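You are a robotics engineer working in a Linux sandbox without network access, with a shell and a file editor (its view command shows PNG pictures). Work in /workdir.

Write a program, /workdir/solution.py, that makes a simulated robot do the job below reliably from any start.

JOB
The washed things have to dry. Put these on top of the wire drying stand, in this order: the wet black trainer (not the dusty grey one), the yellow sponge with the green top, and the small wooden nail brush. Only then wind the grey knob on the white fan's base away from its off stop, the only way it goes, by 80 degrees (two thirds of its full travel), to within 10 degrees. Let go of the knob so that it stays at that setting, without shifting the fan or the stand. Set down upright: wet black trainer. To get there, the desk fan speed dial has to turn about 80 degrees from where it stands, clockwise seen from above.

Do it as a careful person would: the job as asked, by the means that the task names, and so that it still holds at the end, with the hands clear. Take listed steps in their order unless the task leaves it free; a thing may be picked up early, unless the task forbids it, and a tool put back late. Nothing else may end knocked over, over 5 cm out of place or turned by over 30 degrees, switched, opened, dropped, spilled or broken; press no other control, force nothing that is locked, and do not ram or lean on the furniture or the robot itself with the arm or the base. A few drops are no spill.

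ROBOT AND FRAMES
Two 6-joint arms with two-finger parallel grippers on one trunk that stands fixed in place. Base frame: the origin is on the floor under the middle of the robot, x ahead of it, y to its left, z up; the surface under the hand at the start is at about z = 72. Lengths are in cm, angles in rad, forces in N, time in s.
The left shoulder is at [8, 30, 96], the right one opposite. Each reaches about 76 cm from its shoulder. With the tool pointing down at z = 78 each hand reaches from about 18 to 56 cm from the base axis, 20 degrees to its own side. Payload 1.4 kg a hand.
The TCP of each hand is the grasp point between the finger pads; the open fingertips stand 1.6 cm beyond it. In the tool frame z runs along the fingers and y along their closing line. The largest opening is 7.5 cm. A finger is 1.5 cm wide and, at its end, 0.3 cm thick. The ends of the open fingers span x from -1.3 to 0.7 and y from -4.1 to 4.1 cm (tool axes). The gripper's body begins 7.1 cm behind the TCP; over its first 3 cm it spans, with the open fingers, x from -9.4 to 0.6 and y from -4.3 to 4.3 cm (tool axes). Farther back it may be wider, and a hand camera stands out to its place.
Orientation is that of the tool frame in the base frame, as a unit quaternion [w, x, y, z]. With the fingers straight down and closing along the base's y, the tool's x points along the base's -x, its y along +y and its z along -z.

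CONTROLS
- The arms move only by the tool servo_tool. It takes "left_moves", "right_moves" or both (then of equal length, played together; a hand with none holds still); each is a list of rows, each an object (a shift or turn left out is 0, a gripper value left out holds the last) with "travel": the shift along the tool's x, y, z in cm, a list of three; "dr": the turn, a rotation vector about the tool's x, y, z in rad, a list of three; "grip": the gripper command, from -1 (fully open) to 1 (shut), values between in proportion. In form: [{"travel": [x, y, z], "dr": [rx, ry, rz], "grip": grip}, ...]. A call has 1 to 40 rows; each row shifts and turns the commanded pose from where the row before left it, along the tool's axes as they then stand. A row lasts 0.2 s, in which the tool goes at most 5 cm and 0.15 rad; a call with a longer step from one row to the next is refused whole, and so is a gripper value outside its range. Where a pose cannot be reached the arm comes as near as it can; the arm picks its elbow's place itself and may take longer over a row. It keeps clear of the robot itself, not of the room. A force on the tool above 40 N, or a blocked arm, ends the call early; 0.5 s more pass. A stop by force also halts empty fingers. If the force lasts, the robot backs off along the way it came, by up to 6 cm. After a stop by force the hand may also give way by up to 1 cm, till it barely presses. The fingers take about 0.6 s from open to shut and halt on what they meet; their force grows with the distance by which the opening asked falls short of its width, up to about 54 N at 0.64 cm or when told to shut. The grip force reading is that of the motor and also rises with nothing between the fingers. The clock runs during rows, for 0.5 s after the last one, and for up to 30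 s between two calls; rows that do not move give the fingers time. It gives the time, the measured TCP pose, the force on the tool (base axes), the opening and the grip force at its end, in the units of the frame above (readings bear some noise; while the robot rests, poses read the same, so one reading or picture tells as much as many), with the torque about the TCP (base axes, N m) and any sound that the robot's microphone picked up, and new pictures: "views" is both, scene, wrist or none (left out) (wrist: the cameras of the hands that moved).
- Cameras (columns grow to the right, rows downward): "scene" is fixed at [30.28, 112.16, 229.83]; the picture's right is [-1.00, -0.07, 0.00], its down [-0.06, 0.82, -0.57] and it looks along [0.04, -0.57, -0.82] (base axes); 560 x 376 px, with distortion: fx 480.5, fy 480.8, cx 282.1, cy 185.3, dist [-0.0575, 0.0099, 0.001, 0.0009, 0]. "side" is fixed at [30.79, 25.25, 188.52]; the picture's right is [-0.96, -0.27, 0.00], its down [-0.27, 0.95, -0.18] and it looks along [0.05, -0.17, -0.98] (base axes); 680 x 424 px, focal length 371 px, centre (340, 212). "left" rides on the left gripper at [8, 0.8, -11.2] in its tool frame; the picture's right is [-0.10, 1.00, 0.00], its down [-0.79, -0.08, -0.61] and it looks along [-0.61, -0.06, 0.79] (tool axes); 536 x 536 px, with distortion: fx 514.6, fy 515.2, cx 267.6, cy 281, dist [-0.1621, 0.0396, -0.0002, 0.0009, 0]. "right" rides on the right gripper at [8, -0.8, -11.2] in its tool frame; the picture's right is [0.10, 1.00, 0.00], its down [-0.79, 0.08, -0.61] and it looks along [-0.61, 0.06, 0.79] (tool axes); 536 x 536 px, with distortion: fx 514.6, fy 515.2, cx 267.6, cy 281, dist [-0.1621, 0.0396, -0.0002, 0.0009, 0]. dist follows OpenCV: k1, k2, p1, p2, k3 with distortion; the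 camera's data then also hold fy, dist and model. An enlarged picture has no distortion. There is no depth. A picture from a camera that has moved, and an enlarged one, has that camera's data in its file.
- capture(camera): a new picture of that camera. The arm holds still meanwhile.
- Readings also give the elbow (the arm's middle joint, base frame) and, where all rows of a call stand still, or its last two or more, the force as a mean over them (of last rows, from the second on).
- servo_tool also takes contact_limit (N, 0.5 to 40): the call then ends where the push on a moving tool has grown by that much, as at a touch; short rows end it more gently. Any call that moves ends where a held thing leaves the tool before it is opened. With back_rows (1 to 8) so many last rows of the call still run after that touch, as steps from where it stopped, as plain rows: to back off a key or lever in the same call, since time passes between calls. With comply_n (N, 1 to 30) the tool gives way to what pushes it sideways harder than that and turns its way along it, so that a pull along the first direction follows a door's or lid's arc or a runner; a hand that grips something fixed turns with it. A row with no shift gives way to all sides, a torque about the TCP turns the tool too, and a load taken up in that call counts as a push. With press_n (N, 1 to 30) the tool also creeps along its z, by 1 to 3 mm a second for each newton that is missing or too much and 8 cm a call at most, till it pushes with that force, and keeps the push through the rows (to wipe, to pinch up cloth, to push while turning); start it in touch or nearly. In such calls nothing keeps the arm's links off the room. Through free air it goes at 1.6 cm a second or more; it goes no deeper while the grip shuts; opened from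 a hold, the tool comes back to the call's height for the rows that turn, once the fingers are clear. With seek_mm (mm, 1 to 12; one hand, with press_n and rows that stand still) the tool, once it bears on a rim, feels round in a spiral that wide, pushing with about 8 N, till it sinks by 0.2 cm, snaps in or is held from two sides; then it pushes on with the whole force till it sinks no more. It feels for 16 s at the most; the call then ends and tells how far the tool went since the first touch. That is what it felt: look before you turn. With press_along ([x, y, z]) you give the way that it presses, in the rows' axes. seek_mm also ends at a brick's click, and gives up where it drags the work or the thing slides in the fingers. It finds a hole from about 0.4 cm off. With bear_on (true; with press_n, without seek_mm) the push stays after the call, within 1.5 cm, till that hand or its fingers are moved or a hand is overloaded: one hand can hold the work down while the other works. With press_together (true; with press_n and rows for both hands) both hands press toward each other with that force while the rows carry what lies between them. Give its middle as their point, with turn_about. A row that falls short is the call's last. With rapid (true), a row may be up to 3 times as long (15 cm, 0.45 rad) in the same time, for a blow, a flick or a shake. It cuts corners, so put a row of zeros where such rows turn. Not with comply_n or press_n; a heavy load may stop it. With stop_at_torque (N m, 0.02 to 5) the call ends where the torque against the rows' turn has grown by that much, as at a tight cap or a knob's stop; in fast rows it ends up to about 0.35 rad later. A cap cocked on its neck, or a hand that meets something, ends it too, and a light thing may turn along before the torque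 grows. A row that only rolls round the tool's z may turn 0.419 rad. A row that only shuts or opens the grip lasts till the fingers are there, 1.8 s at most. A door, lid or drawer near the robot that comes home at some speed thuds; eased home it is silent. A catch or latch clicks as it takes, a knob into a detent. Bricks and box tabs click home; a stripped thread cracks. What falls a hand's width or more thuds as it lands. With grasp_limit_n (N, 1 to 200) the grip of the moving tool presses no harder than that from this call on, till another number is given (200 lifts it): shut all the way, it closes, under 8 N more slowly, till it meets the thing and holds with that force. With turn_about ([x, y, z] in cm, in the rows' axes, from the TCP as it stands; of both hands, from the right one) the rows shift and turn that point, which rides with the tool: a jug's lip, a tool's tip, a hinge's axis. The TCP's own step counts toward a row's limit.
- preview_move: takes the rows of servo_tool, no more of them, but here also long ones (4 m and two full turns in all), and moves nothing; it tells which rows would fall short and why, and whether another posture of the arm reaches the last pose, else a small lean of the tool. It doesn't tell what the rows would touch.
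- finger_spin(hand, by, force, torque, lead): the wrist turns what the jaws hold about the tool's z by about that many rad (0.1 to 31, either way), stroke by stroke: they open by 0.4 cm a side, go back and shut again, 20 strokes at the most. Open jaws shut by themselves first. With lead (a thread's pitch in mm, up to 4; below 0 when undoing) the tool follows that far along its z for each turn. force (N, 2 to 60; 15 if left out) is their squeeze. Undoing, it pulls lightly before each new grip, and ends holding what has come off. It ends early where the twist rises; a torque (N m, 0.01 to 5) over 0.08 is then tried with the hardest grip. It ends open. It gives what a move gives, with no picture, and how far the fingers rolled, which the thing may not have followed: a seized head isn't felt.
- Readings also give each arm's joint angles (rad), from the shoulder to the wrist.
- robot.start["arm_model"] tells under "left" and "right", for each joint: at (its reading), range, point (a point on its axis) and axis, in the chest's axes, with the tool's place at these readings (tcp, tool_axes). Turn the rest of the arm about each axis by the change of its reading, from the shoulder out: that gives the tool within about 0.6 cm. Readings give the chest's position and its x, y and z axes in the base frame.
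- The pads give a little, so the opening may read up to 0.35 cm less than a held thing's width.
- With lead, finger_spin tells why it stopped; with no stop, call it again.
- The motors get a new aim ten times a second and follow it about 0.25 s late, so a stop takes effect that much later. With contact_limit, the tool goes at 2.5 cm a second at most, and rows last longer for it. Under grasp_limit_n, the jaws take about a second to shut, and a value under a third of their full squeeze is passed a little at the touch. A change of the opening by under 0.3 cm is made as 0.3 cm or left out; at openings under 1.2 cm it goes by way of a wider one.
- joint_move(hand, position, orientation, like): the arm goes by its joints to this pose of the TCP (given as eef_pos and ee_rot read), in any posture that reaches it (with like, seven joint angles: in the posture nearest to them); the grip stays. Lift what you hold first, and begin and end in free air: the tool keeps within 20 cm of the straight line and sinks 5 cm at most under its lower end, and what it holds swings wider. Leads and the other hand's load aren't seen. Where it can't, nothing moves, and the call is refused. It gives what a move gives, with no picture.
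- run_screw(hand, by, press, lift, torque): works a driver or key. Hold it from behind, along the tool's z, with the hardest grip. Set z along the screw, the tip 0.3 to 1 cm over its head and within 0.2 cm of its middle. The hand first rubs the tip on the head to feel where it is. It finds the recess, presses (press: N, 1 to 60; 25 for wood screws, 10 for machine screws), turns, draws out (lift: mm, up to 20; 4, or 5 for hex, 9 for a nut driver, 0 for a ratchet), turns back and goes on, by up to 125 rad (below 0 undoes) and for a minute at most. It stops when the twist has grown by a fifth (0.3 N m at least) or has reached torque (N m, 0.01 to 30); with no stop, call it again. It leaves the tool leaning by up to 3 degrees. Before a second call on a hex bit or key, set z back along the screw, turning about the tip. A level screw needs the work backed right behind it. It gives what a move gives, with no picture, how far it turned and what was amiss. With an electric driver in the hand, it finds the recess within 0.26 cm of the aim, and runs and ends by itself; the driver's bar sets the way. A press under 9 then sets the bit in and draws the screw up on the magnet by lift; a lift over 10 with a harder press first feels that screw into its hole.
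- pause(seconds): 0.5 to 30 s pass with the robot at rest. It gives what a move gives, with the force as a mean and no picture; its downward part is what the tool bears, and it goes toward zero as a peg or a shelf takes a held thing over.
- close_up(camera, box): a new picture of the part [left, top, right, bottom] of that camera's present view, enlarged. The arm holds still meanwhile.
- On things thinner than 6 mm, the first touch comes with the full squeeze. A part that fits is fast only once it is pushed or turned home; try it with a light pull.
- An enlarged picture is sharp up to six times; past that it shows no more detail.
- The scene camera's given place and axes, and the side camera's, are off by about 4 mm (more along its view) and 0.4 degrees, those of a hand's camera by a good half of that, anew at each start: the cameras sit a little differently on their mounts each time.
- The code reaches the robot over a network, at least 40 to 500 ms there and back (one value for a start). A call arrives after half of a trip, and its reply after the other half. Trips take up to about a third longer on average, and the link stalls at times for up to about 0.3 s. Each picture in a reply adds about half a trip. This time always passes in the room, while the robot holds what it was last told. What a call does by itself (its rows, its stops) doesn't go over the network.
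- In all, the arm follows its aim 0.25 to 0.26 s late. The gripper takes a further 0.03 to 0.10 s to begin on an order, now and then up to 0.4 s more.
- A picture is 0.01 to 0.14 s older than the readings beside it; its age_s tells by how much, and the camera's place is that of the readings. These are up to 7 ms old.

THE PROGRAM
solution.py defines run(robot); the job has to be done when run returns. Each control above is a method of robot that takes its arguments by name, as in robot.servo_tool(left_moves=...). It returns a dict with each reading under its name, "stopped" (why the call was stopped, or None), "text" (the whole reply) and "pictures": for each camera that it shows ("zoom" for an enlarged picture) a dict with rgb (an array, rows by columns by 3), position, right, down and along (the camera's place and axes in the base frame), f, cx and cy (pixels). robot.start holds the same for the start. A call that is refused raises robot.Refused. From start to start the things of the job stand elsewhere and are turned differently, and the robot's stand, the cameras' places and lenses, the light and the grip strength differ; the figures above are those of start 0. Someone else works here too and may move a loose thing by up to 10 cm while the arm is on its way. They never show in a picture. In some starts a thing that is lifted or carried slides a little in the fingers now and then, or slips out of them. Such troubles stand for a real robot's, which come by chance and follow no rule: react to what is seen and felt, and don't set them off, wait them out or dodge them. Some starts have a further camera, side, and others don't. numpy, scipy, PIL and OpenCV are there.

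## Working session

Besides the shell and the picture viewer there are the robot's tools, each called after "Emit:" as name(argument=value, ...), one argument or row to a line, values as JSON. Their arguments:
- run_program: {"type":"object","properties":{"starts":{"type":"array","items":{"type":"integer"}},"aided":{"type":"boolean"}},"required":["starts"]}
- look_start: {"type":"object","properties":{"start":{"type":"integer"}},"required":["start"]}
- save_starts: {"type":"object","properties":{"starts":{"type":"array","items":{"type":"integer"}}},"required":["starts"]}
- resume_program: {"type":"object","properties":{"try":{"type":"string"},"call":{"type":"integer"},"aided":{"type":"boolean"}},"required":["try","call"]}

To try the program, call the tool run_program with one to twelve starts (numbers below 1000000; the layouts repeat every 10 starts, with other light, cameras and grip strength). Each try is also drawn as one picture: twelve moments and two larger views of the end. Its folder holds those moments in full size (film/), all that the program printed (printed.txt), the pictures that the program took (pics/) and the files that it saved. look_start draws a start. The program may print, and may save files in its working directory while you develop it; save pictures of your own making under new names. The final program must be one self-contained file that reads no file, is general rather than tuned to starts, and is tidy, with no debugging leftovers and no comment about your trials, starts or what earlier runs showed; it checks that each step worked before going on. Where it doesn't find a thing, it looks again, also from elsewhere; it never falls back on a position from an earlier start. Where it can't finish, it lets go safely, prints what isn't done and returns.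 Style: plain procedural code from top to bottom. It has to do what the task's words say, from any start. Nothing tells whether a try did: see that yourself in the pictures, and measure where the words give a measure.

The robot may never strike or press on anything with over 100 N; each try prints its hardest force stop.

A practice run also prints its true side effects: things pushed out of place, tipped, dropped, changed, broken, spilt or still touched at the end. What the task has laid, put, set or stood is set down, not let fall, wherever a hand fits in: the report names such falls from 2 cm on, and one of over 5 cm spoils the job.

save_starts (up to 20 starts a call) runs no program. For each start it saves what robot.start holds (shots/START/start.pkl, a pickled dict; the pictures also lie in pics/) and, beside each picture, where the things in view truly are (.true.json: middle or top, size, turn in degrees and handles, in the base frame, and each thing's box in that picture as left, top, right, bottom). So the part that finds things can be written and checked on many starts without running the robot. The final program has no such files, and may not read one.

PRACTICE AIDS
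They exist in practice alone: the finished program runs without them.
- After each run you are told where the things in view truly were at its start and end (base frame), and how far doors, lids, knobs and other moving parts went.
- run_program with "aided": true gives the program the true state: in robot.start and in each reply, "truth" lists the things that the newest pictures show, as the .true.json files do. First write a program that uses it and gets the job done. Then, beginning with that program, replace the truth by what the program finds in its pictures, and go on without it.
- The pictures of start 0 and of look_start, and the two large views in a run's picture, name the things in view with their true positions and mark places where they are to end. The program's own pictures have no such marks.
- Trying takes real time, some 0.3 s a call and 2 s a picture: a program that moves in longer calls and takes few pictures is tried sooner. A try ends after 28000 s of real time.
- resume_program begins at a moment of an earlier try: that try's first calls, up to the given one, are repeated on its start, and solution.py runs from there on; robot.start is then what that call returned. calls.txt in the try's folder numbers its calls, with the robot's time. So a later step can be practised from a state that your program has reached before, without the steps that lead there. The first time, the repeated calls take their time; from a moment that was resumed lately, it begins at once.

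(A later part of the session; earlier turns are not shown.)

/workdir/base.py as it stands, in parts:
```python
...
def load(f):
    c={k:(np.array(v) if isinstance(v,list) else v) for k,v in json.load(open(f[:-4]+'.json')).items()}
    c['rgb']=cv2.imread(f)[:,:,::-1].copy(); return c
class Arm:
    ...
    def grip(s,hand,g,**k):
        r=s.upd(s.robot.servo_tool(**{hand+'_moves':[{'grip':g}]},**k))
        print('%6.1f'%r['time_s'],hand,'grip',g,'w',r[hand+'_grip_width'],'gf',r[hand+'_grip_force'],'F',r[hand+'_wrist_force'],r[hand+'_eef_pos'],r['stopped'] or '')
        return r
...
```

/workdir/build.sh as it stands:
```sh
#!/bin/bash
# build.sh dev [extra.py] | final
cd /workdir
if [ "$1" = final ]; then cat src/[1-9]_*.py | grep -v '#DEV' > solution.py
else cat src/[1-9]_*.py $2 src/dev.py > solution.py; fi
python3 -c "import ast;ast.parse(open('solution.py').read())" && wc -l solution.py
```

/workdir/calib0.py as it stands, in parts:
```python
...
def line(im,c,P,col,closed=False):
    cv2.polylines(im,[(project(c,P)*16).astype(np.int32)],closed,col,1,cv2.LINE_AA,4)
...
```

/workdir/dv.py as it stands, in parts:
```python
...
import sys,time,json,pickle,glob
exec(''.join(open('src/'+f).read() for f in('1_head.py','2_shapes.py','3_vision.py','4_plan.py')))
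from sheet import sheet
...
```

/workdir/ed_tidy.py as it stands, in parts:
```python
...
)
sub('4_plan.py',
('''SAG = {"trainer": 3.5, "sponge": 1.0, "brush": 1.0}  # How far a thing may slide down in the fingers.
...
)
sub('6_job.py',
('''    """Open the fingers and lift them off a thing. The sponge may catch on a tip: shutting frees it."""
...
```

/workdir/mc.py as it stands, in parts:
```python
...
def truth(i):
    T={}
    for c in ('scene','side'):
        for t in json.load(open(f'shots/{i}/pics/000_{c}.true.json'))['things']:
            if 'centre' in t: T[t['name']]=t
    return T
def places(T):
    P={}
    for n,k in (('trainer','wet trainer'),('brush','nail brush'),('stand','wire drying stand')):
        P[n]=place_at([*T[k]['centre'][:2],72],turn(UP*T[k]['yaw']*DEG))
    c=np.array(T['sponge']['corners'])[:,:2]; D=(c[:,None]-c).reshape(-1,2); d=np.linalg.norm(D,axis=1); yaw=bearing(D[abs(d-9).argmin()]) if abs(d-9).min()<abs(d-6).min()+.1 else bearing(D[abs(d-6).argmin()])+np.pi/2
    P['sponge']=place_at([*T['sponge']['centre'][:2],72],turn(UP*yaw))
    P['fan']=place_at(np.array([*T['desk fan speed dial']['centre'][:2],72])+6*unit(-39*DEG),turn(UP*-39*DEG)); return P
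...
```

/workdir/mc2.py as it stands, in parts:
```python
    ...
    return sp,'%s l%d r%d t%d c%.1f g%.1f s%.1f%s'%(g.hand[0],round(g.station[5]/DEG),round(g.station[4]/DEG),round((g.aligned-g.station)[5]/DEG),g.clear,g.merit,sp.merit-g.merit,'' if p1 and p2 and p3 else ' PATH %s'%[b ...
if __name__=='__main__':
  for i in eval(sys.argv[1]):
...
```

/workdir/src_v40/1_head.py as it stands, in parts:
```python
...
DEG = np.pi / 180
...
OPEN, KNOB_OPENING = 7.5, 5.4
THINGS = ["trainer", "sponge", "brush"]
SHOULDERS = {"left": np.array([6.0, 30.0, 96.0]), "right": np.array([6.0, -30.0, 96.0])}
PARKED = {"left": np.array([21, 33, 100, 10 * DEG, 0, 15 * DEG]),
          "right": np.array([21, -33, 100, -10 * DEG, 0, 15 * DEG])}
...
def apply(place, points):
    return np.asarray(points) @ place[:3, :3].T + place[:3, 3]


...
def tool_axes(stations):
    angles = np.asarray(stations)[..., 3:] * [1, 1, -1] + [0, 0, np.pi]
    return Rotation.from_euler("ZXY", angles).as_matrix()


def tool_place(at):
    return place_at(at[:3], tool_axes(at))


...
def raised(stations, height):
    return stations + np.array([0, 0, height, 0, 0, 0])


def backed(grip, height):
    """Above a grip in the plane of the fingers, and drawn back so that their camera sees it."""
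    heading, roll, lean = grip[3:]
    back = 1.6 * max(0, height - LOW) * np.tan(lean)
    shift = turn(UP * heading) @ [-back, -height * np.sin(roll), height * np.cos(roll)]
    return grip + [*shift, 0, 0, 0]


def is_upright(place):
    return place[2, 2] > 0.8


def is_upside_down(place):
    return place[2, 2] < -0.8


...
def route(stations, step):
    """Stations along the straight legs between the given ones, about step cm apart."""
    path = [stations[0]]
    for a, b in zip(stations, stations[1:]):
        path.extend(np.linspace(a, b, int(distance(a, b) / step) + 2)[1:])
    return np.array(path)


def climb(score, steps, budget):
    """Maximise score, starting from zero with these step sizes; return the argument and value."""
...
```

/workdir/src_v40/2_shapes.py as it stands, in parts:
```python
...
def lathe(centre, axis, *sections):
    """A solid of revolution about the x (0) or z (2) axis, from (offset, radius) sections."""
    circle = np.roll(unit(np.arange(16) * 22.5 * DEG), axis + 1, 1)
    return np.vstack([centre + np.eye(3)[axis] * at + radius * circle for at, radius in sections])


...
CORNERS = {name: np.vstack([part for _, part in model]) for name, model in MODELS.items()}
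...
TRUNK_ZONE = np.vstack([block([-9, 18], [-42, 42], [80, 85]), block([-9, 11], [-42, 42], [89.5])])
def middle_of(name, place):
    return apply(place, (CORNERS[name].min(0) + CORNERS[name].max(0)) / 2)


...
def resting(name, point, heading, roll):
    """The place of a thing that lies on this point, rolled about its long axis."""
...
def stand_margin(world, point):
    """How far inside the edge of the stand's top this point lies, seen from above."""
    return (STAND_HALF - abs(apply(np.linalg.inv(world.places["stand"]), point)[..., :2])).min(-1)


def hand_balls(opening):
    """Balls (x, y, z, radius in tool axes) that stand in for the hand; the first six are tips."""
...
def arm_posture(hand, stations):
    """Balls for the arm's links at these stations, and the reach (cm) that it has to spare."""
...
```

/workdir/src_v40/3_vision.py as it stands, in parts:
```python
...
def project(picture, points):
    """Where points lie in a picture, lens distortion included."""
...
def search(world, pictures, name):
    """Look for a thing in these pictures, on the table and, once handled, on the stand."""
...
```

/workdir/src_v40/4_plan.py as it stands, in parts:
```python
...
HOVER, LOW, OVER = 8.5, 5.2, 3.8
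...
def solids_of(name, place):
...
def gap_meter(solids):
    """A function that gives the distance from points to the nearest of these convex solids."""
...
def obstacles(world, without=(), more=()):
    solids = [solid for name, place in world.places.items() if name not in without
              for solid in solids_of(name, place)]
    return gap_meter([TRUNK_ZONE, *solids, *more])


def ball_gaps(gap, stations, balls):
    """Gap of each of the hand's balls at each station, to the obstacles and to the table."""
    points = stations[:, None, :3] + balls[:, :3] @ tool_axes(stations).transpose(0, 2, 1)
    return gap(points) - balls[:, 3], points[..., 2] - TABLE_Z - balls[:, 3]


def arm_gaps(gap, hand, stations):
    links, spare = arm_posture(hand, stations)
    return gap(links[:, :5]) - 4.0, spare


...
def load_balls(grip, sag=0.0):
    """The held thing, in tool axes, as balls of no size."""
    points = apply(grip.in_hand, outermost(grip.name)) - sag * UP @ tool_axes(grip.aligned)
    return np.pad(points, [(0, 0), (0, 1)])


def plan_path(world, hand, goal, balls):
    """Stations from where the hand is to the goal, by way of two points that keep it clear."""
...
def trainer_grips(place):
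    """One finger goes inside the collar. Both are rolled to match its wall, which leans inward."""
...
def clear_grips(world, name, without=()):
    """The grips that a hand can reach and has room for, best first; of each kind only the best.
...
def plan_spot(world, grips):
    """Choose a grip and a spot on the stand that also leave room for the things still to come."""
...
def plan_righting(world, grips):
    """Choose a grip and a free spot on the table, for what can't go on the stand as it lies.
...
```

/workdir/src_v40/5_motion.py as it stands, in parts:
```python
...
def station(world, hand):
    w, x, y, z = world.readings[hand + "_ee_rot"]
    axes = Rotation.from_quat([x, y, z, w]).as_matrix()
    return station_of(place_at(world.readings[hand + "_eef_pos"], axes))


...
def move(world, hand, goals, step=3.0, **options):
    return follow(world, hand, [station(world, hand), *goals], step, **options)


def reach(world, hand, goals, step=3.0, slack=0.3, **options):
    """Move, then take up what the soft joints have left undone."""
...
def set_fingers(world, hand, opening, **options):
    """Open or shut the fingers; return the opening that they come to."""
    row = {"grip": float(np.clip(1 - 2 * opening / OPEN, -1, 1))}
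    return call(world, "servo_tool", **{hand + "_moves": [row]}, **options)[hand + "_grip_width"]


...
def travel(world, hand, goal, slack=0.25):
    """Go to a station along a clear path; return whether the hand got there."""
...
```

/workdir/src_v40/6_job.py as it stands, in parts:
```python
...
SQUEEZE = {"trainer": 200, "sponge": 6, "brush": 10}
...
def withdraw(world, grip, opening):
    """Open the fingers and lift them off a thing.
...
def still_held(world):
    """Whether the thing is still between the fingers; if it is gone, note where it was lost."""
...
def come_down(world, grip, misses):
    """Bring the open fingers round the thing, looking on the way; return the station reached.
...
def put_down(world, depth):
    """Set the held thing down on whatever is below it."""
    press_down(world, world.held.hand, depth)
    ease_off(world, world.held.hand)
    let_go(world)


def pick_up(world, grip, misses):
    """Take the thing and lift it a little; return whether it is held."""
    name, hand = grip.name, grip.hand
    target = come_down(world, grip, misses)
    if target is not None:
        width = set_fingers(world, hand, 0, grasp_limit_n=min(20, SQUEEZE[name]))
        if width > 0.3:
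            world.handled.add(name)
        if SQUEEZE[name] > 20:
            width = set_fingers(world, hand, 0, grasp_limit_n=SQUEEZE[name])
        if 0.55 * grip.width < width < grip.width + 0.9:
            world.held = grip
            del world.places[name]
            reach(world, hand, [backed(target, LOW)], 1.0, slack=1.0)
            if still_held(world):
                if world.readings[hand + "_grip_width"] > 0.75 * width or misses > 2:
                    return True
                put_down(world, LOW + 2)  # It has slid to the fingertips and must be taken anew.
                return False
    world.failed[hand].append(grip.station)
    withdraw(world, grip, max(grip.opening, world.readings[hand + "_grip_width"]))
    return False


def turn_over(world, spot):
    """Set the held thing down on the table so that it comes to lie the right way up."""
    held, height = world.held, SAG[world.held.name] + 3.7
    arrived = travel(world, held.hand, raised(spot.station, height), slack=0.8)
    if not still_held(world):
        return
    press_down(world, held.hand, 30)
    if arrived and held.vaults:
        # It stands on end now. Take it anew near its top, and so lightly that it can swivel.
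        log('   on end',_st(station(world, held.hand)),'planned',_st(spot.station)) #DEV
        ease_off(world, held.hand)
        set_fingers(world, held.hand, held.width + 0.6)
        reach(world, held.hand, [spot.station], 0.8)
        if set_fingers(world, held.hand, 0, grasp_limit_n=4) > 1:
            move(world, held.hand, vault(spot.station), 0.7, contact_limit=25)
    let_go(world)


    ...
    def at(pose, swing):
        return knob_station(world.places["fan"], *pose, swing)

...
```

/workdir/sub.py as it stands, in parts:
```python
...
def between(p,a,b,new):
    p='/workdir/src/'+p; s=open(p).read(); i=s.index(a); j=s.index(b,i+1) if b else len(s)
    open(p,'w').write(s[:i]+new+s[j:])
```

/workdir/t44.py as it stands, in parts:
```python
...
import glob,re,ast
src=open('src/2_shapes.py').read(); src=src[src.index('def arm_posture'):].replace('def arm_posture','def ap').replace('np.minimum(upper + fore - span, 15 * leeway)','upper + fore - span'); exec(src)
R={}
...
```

```bash
cd /workdir && cat > v/x.py <<'E'

import pickle
def run(robot):
    world = SimpleNamespace(robot=robot, readings=robot.start, places={}, held=None, handled=set(), failed={hand: [] for hand in SHOULDERS})
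    for hand in PARKED: move(world, hand, [raised(station(world, hand), 7), PARKED[hand]])
    out=[]; rng=np.random.default_rng(1); t0=_tm.time()
    while len(out)<700:
        hand=('left','right')[len(out)%2]; sg=1 if hand=='left' else -1
        y=rng.uniform(-15,42)*sg; z=rng.uniform(74,77) if rng.random()<.5 else rng.uniform(77,92)
        h=rng.uniform(-150,150) if rng.random()<.5 else rng.uniform(-90,90)
        a=np.array([40,y,z,h*DEG,rng.choice([0,0,15,-15,28,-28,8,-8])*DEG,rng.uniform(0,44)*DEG])
        sl=np.array([a-[0.6*i,0,0,0,0,0] for i in range(0,36)])
        top=np.r_[36,y,97,a[3:]]
        if arm_posture(hand,np.vstack([top,sl[:25]]))[1].min()<0.5: continue
        s0=station(world,hand)
        path=np.array([s0,(s0+top)/2,top,*sl])
        axes=tool_axes(path)
        rows=[{"travel": (shift @ a).tolist(), "dr": Rotation.from_matrix(a.T @ b).as_rotvec().tolist()} for shift, a, b in zip(np.diff(path[:, :3], axis=0), axes, axes[1:])]
        try: r=robot.preview_move(**{hand+'_moves':rows})['text']
        except robot.Refused as e: r='REFUSED '+str(e)
        out.append((hand,path,r))
        if len(out)%50==0: pickle.dump(out,open('prev.pkl','wb'))
        if _tm.time()-t0>900: break
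    pickle.dump(out,open('prev.pkl','wb')); print(len(out),_tm.time()-t0)
E
./build.sh dev v/x.py
```

```text
1627 solution.py
```

Emit:
run_program(
  starts=[8],
  aided=true,
)

```text
start 8: the program ran to its end; ended at 103 s after 702 calls; force stops 0; side effects: none; picture: runs/084_start8/film.png
truly, at the start (base frame, cm): wet trainer middle [36.9, 36.9, 77.5], turned 47.0 degrees; wire drying stand top [49.9, 3.6, 84.8], turned 176.0 degrees; sponge middle [30.0, -29.0, 73.6]; nail brush middle [24.9, 5.3, 73.7], turned 91.0 degrees; desk fan speed dial middle [56.3, -28.2, 76.7], turned to 0.0 degrees (shut 0.0, open 120.0); wire drying stand middle [49.9, 3.6, 78.4], turned 176.0 degrees; desk fan vanes middle [58.5, -30.0, 98.5], turned to -0.6 degrees (shut 0.0, open 180.0); desk fan middle [61.7, -32.6, 91.9], turned -129.0 degrees
truly, at the end (base frame, cm): wet trainer middle [36.9, 36.9, 77.5], turned 47.0 degrees; wire drying stand top [49.9, 3.6, 84.8], turned 176.0 degrees; sponge middle [30.0, -29.0, 73.6]; nail brush middle [24.9, 5.3, 73.7], turned 91.0 degrees; desk fan speed dial middle [56.3, -28.2, 76.7], turned to 0.0 degrees (shut 0.0, open 120.0); desk fan vanes middle [58.5, -30.0, 98.5], turned to -0.6 degrees (shut 0.0, open 180.0); desk fan middle [61.7, -32.6, 91.9], turned -129.0 degrees
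truly, parts that move: desk fan speed dial turns from 0 (shut) to 120 (open) degrees: 0 at the start, 0 to 0 on the way, 0 at the end; desk fan vanes turns from 0 (shut) to 180 (open) degrees: -0.6 at the start, -0.6 to -0.6 on the way, -0.6 at the end
700 249.3866159915924
```

```bash
cd /workdir && export OMP_NUM_THREADS=1 OPENBLAS_NUM_THREADS=1; cp runs/084_start8/prev.pkl v/prev.pkl; cat > t47.py <<'E'
import pickle,re,collections
exec(''.join(open('src/'+f).read() for f in('1_head.py','2_shapes.py','4_plan.py')))
D=pickle.load(open('v/prev.pkl','rb')); why=collections.Counter(); B=[]; FREE=[]
for hand,path,t in D:
    m=re.search(r'fall short: row ([\d, ]+)\(row \d+: ([^;]*);',t)
    if not m: why[t[:30]]+=1; FREE.append((hand,path[-1])); continue
    rows=[int(x) for x in m.group(1).replace(',',' ').split()]; w=m.group(2); why[w+(' early' if rows[0]<=3 else '')]+=1
    if rows[0]>3 and 'body' in w: B.append((hand,(path[rows[0]]+path[rows[0]-1])/2))
    elif rows[0]>3: FREE.append((hand,path[rows[0]-1]))
if __name__=='__main__':
  print(why)
  gap=gap_meter([TRUNK_ZONE]); out=[]
  for hand,s in B:
    a=ball_gaps(gap,s[None],hand_balls(OPEN))[0][0]; b=arm_gaps(gap,hand,s[None])[0][0]
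    out.append((min(a.min(),b.min()),a.argmin() if a.min()<b.min() else 100+b.argmin(),*s[:3],*s[3:]/DEG,hand=='left'))
  out=np.array(out); print(len(out),np.percentile(out[:,0],[0,5,25,50,75,90,95,100]).round(1))
  for k in np.unique(out[:,1]): g=out[out[:,1]==k,0]; print(int(k),len(g),np.percentile(g,[0,25,50,75,100]).round(1))
  np.set_printoptions(suppress=True,linewidth=150); print(out[np.argsort(-out[:,0])[:25]].round(1))
  s=np.array([[29.6,9.5,75.7,45.9*DEG,-15.5*DEG,35.1*DEG]]); print(ball_gaps(gap,s,hand_balls(4.75))[0].min(),arm_gaps(gap,'left',s)[0])
E
python3 t47.py
```

```text
Counter({"the arm would meet the robot's body": 599, 'every row is in reach': 94, 'joint 6 at its end (1 is at the shoulder)': 7})
599 [-4.3 -1.9 -1.2 -0.8 -0.3  0.1  1.5  7.7]
0 28 [-1.6 -0.8 -0.   1.4  4.8]
1 25 [-1.3 -0.7  0.1  0.7  5.5]
2 15 [-1.6 -0.7 -0.4  0.7  4.8]
3 14 [-1.5 -0.9 -0.6 -0.2  5.5]
4 2 [-1.4 -1.1 -0.9 -0.7 -0.5]
6 11 [-0.9 -0.8 -0.6 -0.4  0.1]
7 12 [-1.1 -0.9 -0.5 -0.1  1.7]
8 1 [-1.5 -1.5 -1.5 -1.5 -1.5]
9 2 [-1.6 -1.5 -1.4 -1.2 -1.1]
10 52 [-1.8 -1.5 -1.1 -0.9  1.7]
11 37 [-1.7 -1.4 -1.2 -1.1 -0.2]
12 17 [-1.6 -1.4 -1.3 -1.1 -0.6]
13 19 [-1.7 -1.2 -1.1 -0.9 -0.6]
14 3 [-1.5 -1.4 -1.2 -1.1 -1. ]
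16 1 [-1.1 -1.1 -1.1 -1.1 -1.1]
20 9 [-2.  -1.7 -1.5 -1.2 -0.3]
22 6 [-2.1 -1.9 -1.8 -1.4 -1.2]
25 1 [-0.6 -0.6 -0.6 -0.6 -0.6]
26 8 [-1.3 -1.2 -1.  -0.6  0.8]
27 336 [-4.3 -1.1 -0.7 -0.3  7.7]
[[  7.7  27.   26.5 -29.9  91.9   0.7   0.   25.8   0. ]
 [  7.5  27.   25.3 -29.3  90.8   8.6   0.   20.2   0. ]
 [  7.4  27.   25.3 -23.1  92.   19.4   0.   25.9   0. ]
 [  6.8  27.   25.9  21.8  91.4 -27.2   0.   29.6   1. ]
 [  5.5   3.   25.3 -25.2  88.3 -15.3  28.    8.    0. ]
 [  5.5   1.   20.5  41.4  92.   30.1  28.   13.4   1. ]
 [  4.8   0.   22.9 -16.8  91.3  48.2 -15.   32.    0. ]
 [  4.8   2.   25.3  38.3  87.7  39.5   0.   25.3   1. ]
 [  4.4  27.   26.5 -29.8  86.8 -10.9  15.   20.6   0. ]
 [  4.3   1.   22.9 -36.6  87.8  -9.2   0.   15.2   0. ]
 [  4.3   0.   21.7 -26.6  90.7   2.4 -28.   17.7   0. ]
 [  4.1  27.   24.7 -35.9  86.    5.3 -28.   11.2   0. ]
 [  4.1   2.   24.7  36.7  89.9  51.  -28.   33.4   1. ]
 [  4.   27.   27.1 -25.8  90.    8.9 -28.   33.6   0. ]
 [  3.9   0.   23.5  36.7  89.1  45.7   0.   22.8   1. ]
 [  3.8   3.   24.1 -28.   86.6 -21.2   8.   12.7   0. ]
 [  3.6   0.   19.3  24.   89.9   0.3   0.    6.1   1. ]
 [  3.3   1.   19.3  30.6  89.4 -20.9  -8.   25.1   1. ]
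 [  3.1  27.   22.3 -40.2  89.4 -52.3 -15.   40.1   0. ]
 [  2.8   2.   24.1  36.7  85.2  35.9   0.   14.2   1. ]
 [  2.6   0.   21.1  33.2  91.   60.5 -28.    0.6   1. ]
 [  2.4   1.   19.9  24.8  90.3 -48.7   8.   17.9   1. ]
 [  2.3   3.   22.9 -36.3  88.  -35.   28.    5.2   0. ]
 [  2.2   0.   19.3  34.9  90.5  85.3   0.   41.4   1. ]
 [  2.2  27.   26.5  36.8  88.6  18.5  28.   38.7   1. ]]
-0.012340735424513083 [[ 6.57937226  3.62125668  9.39028331 12.14486107 14.89943882]]
```

```bash
cd /workdir && export OMP_NUM_THREADS=1 OPENBLAS_NUM_THREADS=1; cat > t48.py <<'E'
exec(open('t47.py').read().split("if __name__")[0])
gap=gap_meter([TRUNK_ZONE]); im=np.full((700,1200,3),255,np.uint8); HB=hand_balls(OPEN)
for hand,s in B:
    a=ball_gaps(gap,s[None],HB)[0][0]; k=a.argmin()
    p=apply(tool_place(s),HB[k,:3])
    col=(0,0,255) if k==27 else (255,0,0) if k<4 else (0,160,0)
    if abs(abs(s[1])-30)>14 or s[2]<80: cv2.circle(im,(int((p[0]-5)*22),int((100-p[2])*22)),2,col,-1)
    cv2.circle(im,(int(600+(p[1]*(1 if hand=='left' else -1)+20)*8),int(350-a[k]*40)),2,col,-1)
cv2.polylines(im,[cv2.convexHull(np.int32(np.c_[(TRUNK_ZONE[:,0]-5)*22,(100-TRUNK_ZONE[:,2])*22]))],True,0,1)
cv2.line(im,(600,350),(1200,350),0,1)
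for y in range(-20,51,10): cv2.putText(im,str(y),(600+(y+20)*8,690),0,.4,0)
cv2.imwrite('v/a.png',im)
E
python3 t48.py
```

```text
(no output)
```

View /workdir/v/a.png

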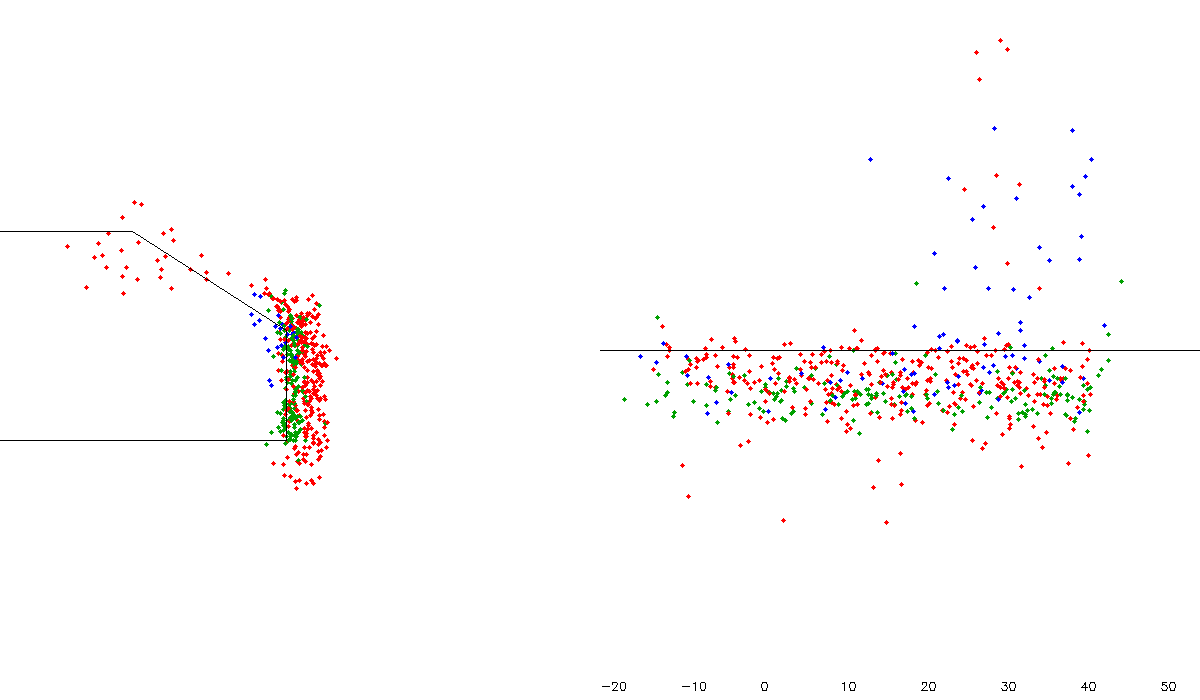

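```bash
cd /workdir && export OMP_NUM_THREADS=1 OPENBLAS_NUM_THREADS=1; cat > mc6.py <<'E'
# tight cases: fallen brush near the stand's near edge -> cases.pkl (gen) ; eval of plan_path
exec(open('mc2.py').read().split("if __name__")[0])
import pickle
if sys.argv[1]=='gen':
  C=[]
  for i in eval(sys.argv[2]):
    rng=np.random.default_rng(i); P=places(truth(i%10))
    w=SimpleNamespace(places=P,at=dict(PARKED),held=None,failed={'left':[],'right':[]})
    for n in THINGS[:2]: P[n]=plan_spot(w,clear_grips(w,n)).place
    k=0
    while k<12:
        pt=np.array([rng.uniform(26,48),rng.uniform(-18,22),72]); m=stand_margin(w,pt)
        if not -7<m<0: continue
        Q=resting('brush',pt,rng.uniform(-3.2,3.2),rng.choice([0,np.pi/2,np.pi/2,np.pi]))
        if gap_meter(solids_of('stand',P['stand'])[1:])(apply(Q,CORNERS['brush'])).min()<0: continue
        k+=1; P['brush']=Q; G=clear_grips(w,'brush')
        on=G and is_upright(Q) and plan_spot(w,G); sp=on or G and plan_righting(w,G)
        print(i,pt[:2].round(),'m %.1f up %.0f'%(m,Q[2,2]),'NO GRIP' if not G else 'NO SPOT' if not sp else (sp.grip.hand[0],(sp.grip.station[3:]/DEG).round(),round(sp.grip.clear,1),bool(on)),flush=True)
        if sp: C.append((dict(P),sp))
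  pickle.dump(C,open('v/cases%s.pkl'%sys.argv[3],'wb'))
else:
  C=pickle.load(open('v/casesa.pkl','rb'))+pickle.load(open('v/casesb.pkl','rb')); R=[]; t0=time.time()
  for P,sp in C:
    P=dict(P); del P['brush']; g=sp.grip
    w=SimpleNamespace(places=P,at=dict(PARKED),held=g); s=w.at[g.hand]=backed(g.station,LOW)
    B=np.vstack([hand_balls(g.width),load_balls(g,1.0)]); p=plan_path(w,g.hand,raised(sp.station,4.7),B)
    if not p: R.append((-9,-9,0,0)); continue
    path=route([s,*p],.5); tz=ball_gaps(gap_meter([TRUNK_ZONE]),path,hand_balls(g.width))[0].min(1)
    ot=ball_gaps(gap_meter([S for n,v in P.items() for S in solids_of(n,v)]),path,B)[0].min(1)
    R.append((tz[1:].min(),ot[1:].min(),tz[0],ot[0]))
  R=np.array(R); print(len(R),'none',(R[:,0]==-9).sum(),'trunk<.3',((R[:,0]<.3)&(R[:,0]>-9)&(R[:,0]<R[:,2])).sum(),'other<0',((R[:,1]<0)&(R[:,1]>-9)).sum(),'other<.7',((R[:,1]<.7)&(R[:,1]>-9)).sum(),'%.2fs each'%((time.time()-t0)/len(R)))
  print([(i,*r.round(1).tolist()) for i,r in enumerate(R) if r[0]<.3 or r[1]<0])
E
(python3 mc6.py gen '[8,9,0,1,2]' a > o1.txt &  python3 mc6.py gen '[3,4,5,6,7]' b > o2.txt; wait); cat o1.txt o2.txt | grep -c .; grep "NO " o1.txt o2.txt; python3 mc6.py ev
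```

```text
2Traceback (most recent call last):
  File "/workdir/mc6.py", line 17, in <module>
    on=G and is_upright(Q) and plan_spot(w,G); sp=on or G and plan_righting(w,G)
                                                              ~~~~~~~~~~~~~^^^^^
  File "<string>", line 577, in plan_righting
NameError: name 'within' is not defined
Traceback (most recent call last):
  File "/workdir/mc6.py", line 17, in <module>
    on=G and is_upright(Q) and plan_spot(w,G); sp=on or G and plan_righting(w,G)
                                                              ~~~~~~~~~~~~~^^^^^
  File "<string>", line 577, in plan_righting
NameError: name 'within' is not defined
Traceback (most recent call last):
  File "/workdir/mc6.py", line 22, in <module>
    C=pickle.load(open('v/casesa.pkl','rb'))+pickle.load(open('v/casesb.pkl','rb')); R=[]; t0=time.time()
                  ~~~~^^^^^^^^^^^^^^^^^^^^^
FileNotFoundError: [Errno 2] No such file or directory: 'v/casesa.pkl'
```

```bash
cd /workdir && export OMP_NUM_THREADS=1 OPENBLAS_NUM_THREADS=1; sed -i "s/for f in('1_head.py','2_shapes.py','4_plan.py')/for f in('1_head.py','2_shapes.py','3_vision.py','4_plan.py')/" mc.py; (timeout 560 python3 mc6.py gen '[8,9,0,1,2]' a > o1.txt &  timeout 560 python3 mc6.py gen '[3,4,5,6,7]' b > o2.txt; wait); cat o1.txt o2.txt | grep -c .; grep "NO " o1.txt o2.txt; python3 mc6.py ev
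```

```text
120
o2.txt:6 [34. -3.] m -2.3 up 1 NO GRIP
o2.txt:6 [36. -1.] m -0.4 up 1 NO GRIP
118 none 5 trunk<.3 2 other<0 16 other<.7 27 0.58s each
[(2, 9.3, -0.2, 9.2, 0.1), (10, 3.5, -1.2, 10.9, -1.5), (36, 2.5, -2.0, 8.0, -2.2), (38, 2.8, -0.7, 7.5, -1.0), (39, -9.0, -9.0, 0.0, 0.0), (44, 3.4, -1.3, 8.5, -1.5), (46, -9.0, -9.0, 0.0, 0.0), (47, 6.7, -0.8, 9.2, -1.0), (49, 6.0, -0.1, 10.2, -0.3), (70, 2.9, -1.0, 6.9, -1.0), (74, -9.0, -9.0, 0.0, 0.0), (75, 0.7, -0.9, 1.5, -1.1), (76, 0.3, -0.4, 0.6, 0.4), (80, -0.5, -0.1, -0.1, -0.2), (85, 2.8, -0.1, 4.0, 0.0), (98, -9.0, -9.0, 0.0, 0.0), (99, -9.0, -9.0, 0.0, 0.0), (102, 8.5, -0.6, 20.9, -1.0), (103, 2.5, -0.0, 4.4, 0.0), (108, 3.1, -0.4, 7.3, -0.6), (110, 2.0, -2.0, 7.6, -2.2)]
```

```bash
cd /workdir && export OMP_NUM_THREADS=1 OPENBLAS_NUM_THREADS=1; python3 - <<'E'
from sub import *
between('4_plan.py','def plan_path(','def trainer_grips(','''def plan_path(world, hand, goal, balls):
    """Stations from where the hand is to the goal, by way of two points that keep it clear."""
    # The arms keep clear of each other by themselves, but know nothing of a load.
    idle = [apply(tool_place(station(world, other)), hand_balls(OPEN)[:, :3])
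            for other in SHOULDERS if world.held and other != hand]
    start, gap = station(world, hand), obstacles(world, more=idle)

    def gaps_along(path):
        to_things, to_table = ball_gaps(gap, path, balls)
        to_arm, spare = arm_gaps(gap, hand, path)
        return np.hstack([np.minimum(to_things, to_table + 1), to_arm, 2 + spare[:, None]])

    def merit(vias):
        legs = [start, *vias, goal]
        path = np.vstack([np.linspace(a, b, 9)[:-1] for a, b in zip(legs, legs[1:])] + [goal])
        gaps = gaps_along(path)
        wanted = np.minimum(3.5, np.linspace(gaps[0], gaps[-1], len(path)).clip(0.5) + 1)
        length = np.linalg.norm(np.diff(path, axis=0) * [1, 1, 1, 15, 40, 25], axis=1).sum()
        return -((wanted - gaps).clip(0).max(1) ** 2).sum() - 0.05 * length

    top = max(start[2], goal[2])
    tries = [np.array([raised(a, top + rise - a[2]) for a in np.linspace(start, goal, 11)[picks]])
             for rise in (0, 5, 10, 16) for picks in ([0, 10], [3, 7], [0, 5], [5, 10])]
    steps, dice = np.array([4, 4, 4, 0.3, 0, 0 if world.held else 0.2]), np.random.default_rng(0)
    for _ in range(3):
        vias = max(tries, key=merit)
        change, _ = climb(lambda x: merit(vias + x.reshape(2, 6)), np.tile(steps, 2), 300)
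        vias = vias + change.reshape(2, 6)
        gaps = gaps_along(route([start, *vias, goal], 1.0))
        if (gaps > np.minimum(0.7, gaps[[0, -1]].min(0) - 0.1)).all():
            break
        # In a tight place, the first or the last leg may have to be a short one, in any direction.
        tries = [vias] + [legs for shift in 1.5 * steps * dice.normal(size=(150, 6)) for legs in (
            np.array([start + shift, vias[0]]), np.array([vias[1], goal + shift]))]
    # What is too close at the start has to come clear along the way.
    least = np.minimum(-0.5, gaps[0] - 0.6 + 0.3 * np.arange(len(gaps))[:, None])
    return [*vias, goal] if (gaps > least)[:-1].all() else None


''')
E
sed -n '/def between/,$p' sub.py; python3 mc6.py ev
```

```text
def between(p,a,b,new):
    p='/workdir/src/'+p; s=open(p).read(); i=s.index(a); j=s.index(b,i+1) if b else len(s)
    open(p,'w').write(s[:i]+new+s[j:])
118 none 4 trunk<.3 2 other<0 17 other<.7 28 0.74s each
[(2, 9.3, -0.2, 9.2, 0.1), (10, 3.5, -1.2, 10.9, -1.5), (36, 2.5, -2.0, 8.0, -2.2), (38, 2.8, -0.7, 7.5, -1.0), (39, -9.0, -9.0, 0.0, 0.0), (44, 3.4, -1.3, 8.5, -1.5), (46, 3.6, -0.8, 9.2, -1.1), (47, 6.2, -0.8, 9.2, -1.0), (49, 6.0, -0.1, 10.2, -0.3), (70, 3.2, -1.0, 6.9, -1.0), (74, -9.0, -9.0, 0.0, 0.0), (75, 0.7, -0.9, 1.5, -1.1), (76, 0.3, -0.4, 0.6, 0.4), (80, -0.4, -0.1, -0.1, -0.2), (85, 2.7, -0.0, 4.0, 0.0), (98, -9.0, -9.0, 0.0, 0.0), (99, -9.0, -9.0, 0.0, 0.0), (102, 8.5, -0.6, 20.9, -1.0), (103, 2.5, -0.0, 4.4, 0.0), (108, 3.1, -0.4, 7.3, -0.6), (110, 2.0, -2.0, 7.6, -2.2)]
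```

```bash
cd /workdir && export OMP_NUM_THREADS=1 OPENBLAS_NUM_THREADS=1; cat > t49.py <<'E'
exec(open('mc2.py').read().split("if __name__")[0])
import pickle
src=open('src/4_plan.py').read(); a=src.index('def plan_path'); b=src.index('def trainer_grips')
exec(src[a:b].replace('return [*vias, goal] if (gaps > least)[:-1].all() else None','return [*vias,goal],gaps,least'))
C=pickle.load(open('v/casesa.pkl','rb'))+pickle.load(open('v/casesb.pkl','rb'))
f=lambda s:' '.join('%.0f'%v for v in s*[1,1,1,57.3,57.3,57.3])
for i in eval(sys.argv[1]):
    P,sp=C[i]; P=dict(P); Q=P.pop('brush'); g=sp.grip
    w=SimpleNamespace(places=P,at=dict(PARKED),held=g); s=w.at[g.hand]=backed(g.station,LOW)
    B=np.vstack([hand_balls(g.width),load_balls(g,1.0)]); p,gaps,least=plan_path(w,g.hand,raised(sp.station,4.7),B)
    k=np.unravel_index((gaps-least).argmin(),gaps.shape)
    print(i,g.hand,'margin %.1f'%stand_margin(w,middle_of('brush',Q)),'load in by %.1f'%stand_margin(w,apply(Q,CORNERS['brush'])).max(),f(s),'|',' > '.join(f(x) for x in p),'worst',k,'of',gaps.shape,gaps[:12,k[1]].round(1))
E
python3 t49.py '[39,74,98,99,80,36,110]'
```

```text
39 left margin -0.9 load in by 2.7 48 22 80 -83 0 49 | 19 24 118 -27 0 49 > 36 15 104 -27 0 49 > 51 6 92 -27 0 49 worst (np.int64(4), np.int64(40)) of (94, 58) [-1.1 -1.3 -1.5 -1.7 -1.5 -1.3 -0.5  0.3  1.1  1.9  2.8  3.6]
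74 left margin -0.9 load in by 3.9 37 11 80 -18 0 42 | 12 9 119 -65 0 42 > 34 14 118 -23 0 42 > 44 -1 92 -23 0 42 worst (np.int64(5), np.int64(40)) of (102, 58) [-1.6 -1.4 -1.2 -1.1 -0.9 -0.7 -0.3  0.5  1.4  2.2  3.   3.9]
98 right margin -0.3 load in by 3.9 39 -16 80 80 0 42 | 45 -48 78 35 30 42 > 44 -30 79 0 60 42 > 44 -30 79 0 60 42 worst (np.int64(2), np.int64(45)) of (56, 58) [-0.  -0.3 -0.6  0.3  1.2  2.2  3.1  3.5  3.9  4.6  5.6  6.6]
99 left margin -0.8 load in by 3.2 32 18 80 -32 0 35 | 35 51 100 14 -30 35 > 54 45 79 20 -60 35 > 54 45 79 20 -60 35 worst (np.int64(3), np.int64(51)) of (69, 58) [ 0.3 -0.1 -0.4 -0.6  0.1  0.9  1.6  2.1  3.1  4.   5.   6. ]
80 left margin -2.4 load in by 2.4 33 -5 80 -7 15 35 | 24 26 102 -9 15 35 > 54 45 80 -20 60 35 > 54 45 80 -20 60 35 worst (np.int64(2), np.int64(27)) of (84, 58) [-0.1 -0.3 -0.4 -0.   0.3  0.7  1.1  1.4  1.8  2.1  2.5  2.8]
36 right margin -0.9 load in by 3.8 41 -3 80 3 0 49 | 6 -2 111 134 0 49 > 31 0 103 93 0 49 > 51 3 92 93 0 49 worst (np.int64(0), np.int64(34)) of (108, 58) [-0.2  0.1  0.5  0.9  1.4  1.8  2.2  2.7  3.1  3.6  4.1  4.5]
110 right margin -0.1 load in by 4.6 41 -3 80 -4 0 49 | 3 -9 116 85 30 49 > 25 -17 102 37 60 49 > 44 -25 79 20 60 49 worst (np.int64(1), np.int64(28)) of (114, 58) [-1.4 -1.3 -0.9 -0.5 -0.   0.4  0.8  1.3  1.7  2.2  2.7  3.5]
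```

```bash
cd /workdir && export OMP_NUM_THREADS=1 OPENBLAS_NUM_THREADS=1; cp src/4_plan.py v/4_plan_search.py; sed -i 's/s=w.at\[g.hand\]=backed(g.station,LOW)/s=w.at[g.hand]=backed(g.station,HOVER)/' mc6.py t49.py; sed -i 's/R.append((tz\[1:\].min(),ot\[1:\].min(),tz\[0\],ot\[0\]))/R.append((tz[1:].min(),ot[1:].min(),tz[0],ot[0])); X.append(path[:,0].min())/; s/R=\[\]; t0/R=[]; X=[]; t0/' mc6.py; echo "  print(np.sort(X)[:12].round())" >> mc6.py; python3 mc6.py ev; cp src_v40/4_plan.py src/4_plan.py; python3 mc6.py ev; python3 - <<'E'
import cv2,json,numpy as np
exec(open('/workdir/dv.py').read().split('def station')[0])
pic=json.load(open('start0/pics/000_scene.json')); im=cv2.imread('start0/pics/000_scene.png'); print(pic.keys())
pic={k:np.array(v) if isinstance(v,list) else v for k,v in pic.items()}
im=cv2.resize(im,None,fx=2,fy=2)
for z in (90,110,130,150):
    p=project(pic,lathe([0,0,z],2,(0,3.0)))
    cv2.polylines(im,[np.int32(p*2)],True,(0,255,0),1)
cv2.imwrite('v/a.png',im[:420,300:900])
E
```

```text
118 none 0 trunk<.3 0 other<0 1 other<.7 5 0.57s each
[(2, 9.6, -0.1, 9.5, -0.0), (14, 0.3, 2.1, 0.1, 2.5), (55, -0.2, 5.9, -0.2, 6.2), (74, -0.2, 1.4, -0.4, 1.3), (80, -0.2, 1.6, -0.4, 1.4), (86, -0.4, 2.9, -0.4, 3.2)]
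[16. 16. 18. 20. 21. 22. 22. 22. 24. 24. 24. 24.]
118 none 0 trunk<.3 0 other<0 1 other<.7 5 0.56s each
[(2, 9.6, -0.1, 9.5, -0.0), (14, 0.3, 2.1, 0.1, 2.5), (55, -0.2, 5.9, -0.2, 6.2), (74, -0.2, 1.4, -0.4, 1.3), (80, -0.2, 1.6, -0.4, 1.4), (86, -0.4, 2.9, -0.4, 3.2)]
[16. 16. 18. 20. 21. 22. 22. 22. 22. 24. 24. 24.]
dict_keys(['position', 'right', 'down', 'along', 'f', 'cx', 'cy', 'fy', 'dist', 'model', 'age_s'])
```

View /workdir/v/a.png

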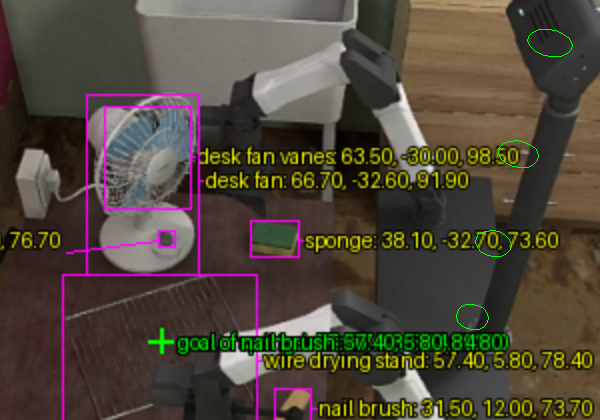

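```bash
cd /workdir && cat o1.txt o2.txt | grep "up -1" | sed 's/array//; s/np.float64//' | cut -c1-90; cat o1.txt o2.txt | grep "up -\?0" | grep -c "28\.,"; cat o1.txt o2.txt | grep -c "up -\?0"
```

```text
8 [28.  1.] m -6.0 up -1 ('l', ([-95.,   0.,  49.]), (0.2), False)
8 [40. 18.] m -1.3 up -1 ('l', ([ 52., -28.,   0.]), (0.9), False)
8 [39. -9.] m -0.6 up -1 ('r', ([31., 28., 42.]), (0.9), False)
8 [38. -9.] m -1.0 up -1 ('r', ([67.,  0., 49.]), (-0.2), False)
9 [33. 10.] m -5.9 up -1 ('l', ([-74.,   0.,  49.]), (0.9), False)
9 [38. 19.] m -0.8 up -1 ('l', ([ 45., -28.,  35.]), (0.1), False)
9 [34.  7.] m -4.5 up -1 ('l', ([-77.,   0.,  49.]), (-0.6), False)
9 [37.  4.] m -1.6 up -1 ('l', ([ 40., -28.,  28.]), (-0.1), False)
0 [39. -6.] m -6.6 up -1 ('r', ([63.,  0., 49.]), (4.2), False)
0 [42. 19.] m -5.9 up -1 ('l', ([-23.,   0.,  49.]), (1.6), False)
1 [43. -6.] m -1.5 up -1 ('r', ([-2.,  0., 49.]), (1.4), False)
1 [40. 13.] m -6.1 up -1 ('l', ([41.,  0., 49.]), (3.1), False)
1 [ 46. -16.] m -5.4 up -1 ('r', ([25.,  0., 49.]), (0.7), False)
1 [44.  2.] m -0.8 up -1 ('l', ([ 4.,  0., 49.]), (0.8), False)
1 [41. 13.] m -4.9 up -1 ('r', ([67.,  0., 49.]), (0.0), False)
1 [45. 17.] m -1.1 up -1 ('l', ([-10.,   0.,  49.]), (1.1), False)
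2 [ 44. -14.] m -5.5 up -1 ('r', ([37.,  0., 49.]), (4.5), False)
2 [40. -2.] m -6.6 up -1 ('l', ([21.,  0., 42.]), (0.9), False)
2 [44. -3.] m -2.4 up -1 ('r', ([-6.,  0., 49.]), (2.4), False)
2 [ 39. -13.] m -6.3 up -1 ('r', ([19.,  0., 42.]), (-0.2), False)
2 [43.  5.] m -5.0 up -1 ('r', ([43.,  0., 49.]), (1.6), False)
2 [ 47. -16.] m -6.5 up -1 ('r', ([73.,  0., 49.]), (6.2), False)
3 [40. 10.] m -3.2 up -1 ('l', ([-76.,  28.,  21.]), (0.9), False)
3 [40.  9.] m -3.0 up -1 ('l', ([-63.,  28.,  35.]), (1.2), False)
3 [ 37. -12.] m -6.9 up -1 ('r', ([73.,  0., 49.]), (1.9), False)
3 [42. 12.] m -1.1 up -1 ('r', ([10.,  0., 49.]), (0.3), False)
3 [40.  6.] m -3.8 up -1 ('r', ([-22.,   0.,  42.]), (0.6), False)
4 [36. -4.] m -0.7 up -1 ('l', ([-121.,   28.,    7.]), (-0.5), False)
4 [35.  2.] m -2.7 up -1 ('l', ([-13.,   0.,  28.]), (-0.4), False)
4 [35. -6.] m -1.6 up -1 ('l', ([-82.,  28.,  35.]), (1.6), False)
4 [45. 19.] m -3.8 up -1 ('l', ([-98.,   0.,  49.]), (3.8), False)
5 [37.  9.] m -2.4 up -1 ('l', ([34.,  0., 42.]), (-0.4), False)
5 [33. 14.] m -5.3 up -1 ('l', ([ 3.,  0., 28.]), (-0.0), False)
5 [34. 20.] m -3.5 up -1 ('l', ([-52.,   0.,  42.]), (1.1), False)
6 [ 43. -16.] m -3.4 up -1 ('r', ([73.,  0., 49.]), (2.4), False)
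6 [38. 21.] m -3.0 up -1 ('l', ([-82.,   0.,  49.]), (3.0), False)
6 [34. -6.] m -2.5 up -1 ('r', ([140., -28.,  14.]), (0.8), False)
6 [36. 22.] m -3.7 up -1 ('l', ([-45.,   0.,  42.]), (1.1), False)
7 [40. 18.] m -6.8 up -1 ('l', ([-79.,   0.,  49.]), (0.7), False)
7 [40.  5.] m -4.9 up -1 ('l', ([-45.,   0.,  49.]), (2.3), False)
7 [39.  9.] m -6.5 up -1 ('l', ([-53.,   0.,  49.]), (3.3), False)
7 [43. 14.] m -3.6 up -1 ('r', ([32.,  0., 49.]), (0.5), False)
16
51
```

```bash
cd /workdir && export OMP_NUM_THREADS=1 OPENBLAS_NUM_THREADS=1; python3 - <<'E'
from sub import *
between('6_job.py','def pick_up(','def turn_over(','''def put_back(world):
    """Return the held thing to where it was taken, so that another grip can be tried."""
    held = world.held
    world.failed[held.hand].append(held.station)
    heights = [LOW] if held.name == "trainer" else [HOVER, LOW, 2.5]
    if travel(world, held.hand, backed(held.station, heights[0]), slack=0.8):
        move(world, held.hand, [backed(held.station, height) for height in heights], 1.0)
    if still_held(world):
        put_down(world, 30)


def lift(world, target, width, misses):
    """Lift what the fingers have shut on; return whether it is held well."""
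    name, hand, lifted = world.held.name, world.held.hand, backed(target, LOW)
    if is_upside_down(world.places.pop(name)):
        # A rolled hand holds it poorly. Drawn aside first, it has more room at the next try.
        move(world, hand, [raised(lifted, target[2] - lifted[2])], 0.5)
    reach(world, hand, [lifted], 1.0, slack=1.0)
    if not still_held(world):
        return False
    if world.readings[hand + "_grip_width"] < 0.75 * width and misses < 3:
        put_down(world, LOW + 2)  # It has slid to the fingertips and must be taken anew.
        return False
    if name != "trainer":
        move(world, hand, [backed(target, HOVER)], 1.5)
    return still_held(world)


def pick_up(world, grip, misses):
    """Take the thing and lift it a little; return whether it is held."""
    name, hand = grip.name, grip.hand
    target = come_down(world, grip, misses)
    if target is not None:
        width = set_fingers(world, hand, 0, grasp_limit_n=min(20, SQUEEZE[name]))
        if width > 0.3:
            world.handled.add(name)
        if SQUEEZE[name] > 20:
            width = set_fingers(world, hand, 0, grasp_limit_n=SQUEEZE[name])
        if 0.55 * grip.width < width < grip.width + 0.9:
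            world.held = grip
            if lift(world, target, width, misses):
                return True
    world.failed[hand].append(grip.station)
    withdraw(world, grip, max(grip.opening, world.readings[hand + "_grip_width"]))
    return False


''')
E
sed -n '/^def withdraw/,/^def sideways/p' src/6_job.py | head -5; cat x_res.py
```

```text
def withdraw(world, grip, opening):
    """Open the fingers and lift them off a thing.

    The sponge may catch on a tip and come along: shutting the fingers tells, and frees it.
    """
# resume harness: re-find everything, then put the first missing thing on the stand
def run(robot):
    st=robot.start
    world = SimpleNamespace(robot=robot, readings=st, places={}, held=None, handled=set(), failed={hand: [] for hand in SHOULDERS})
    st['pictures']={c:call(world,'capture',camera=c)['pictures'][c] for c in('scene','side')}
    world.readings=st
    for n in ('fan','stand'): world.places[n]=_true(n)
    for n in THINGS[:2]: world.places[n]=_true(n); world.handled.add(n)
    world.handled.add('brush'); world.places['brush']=place_at([30,0,72],np.eye(3)); find(world,['brush'])
    put_on_stand(world,'brush')
```

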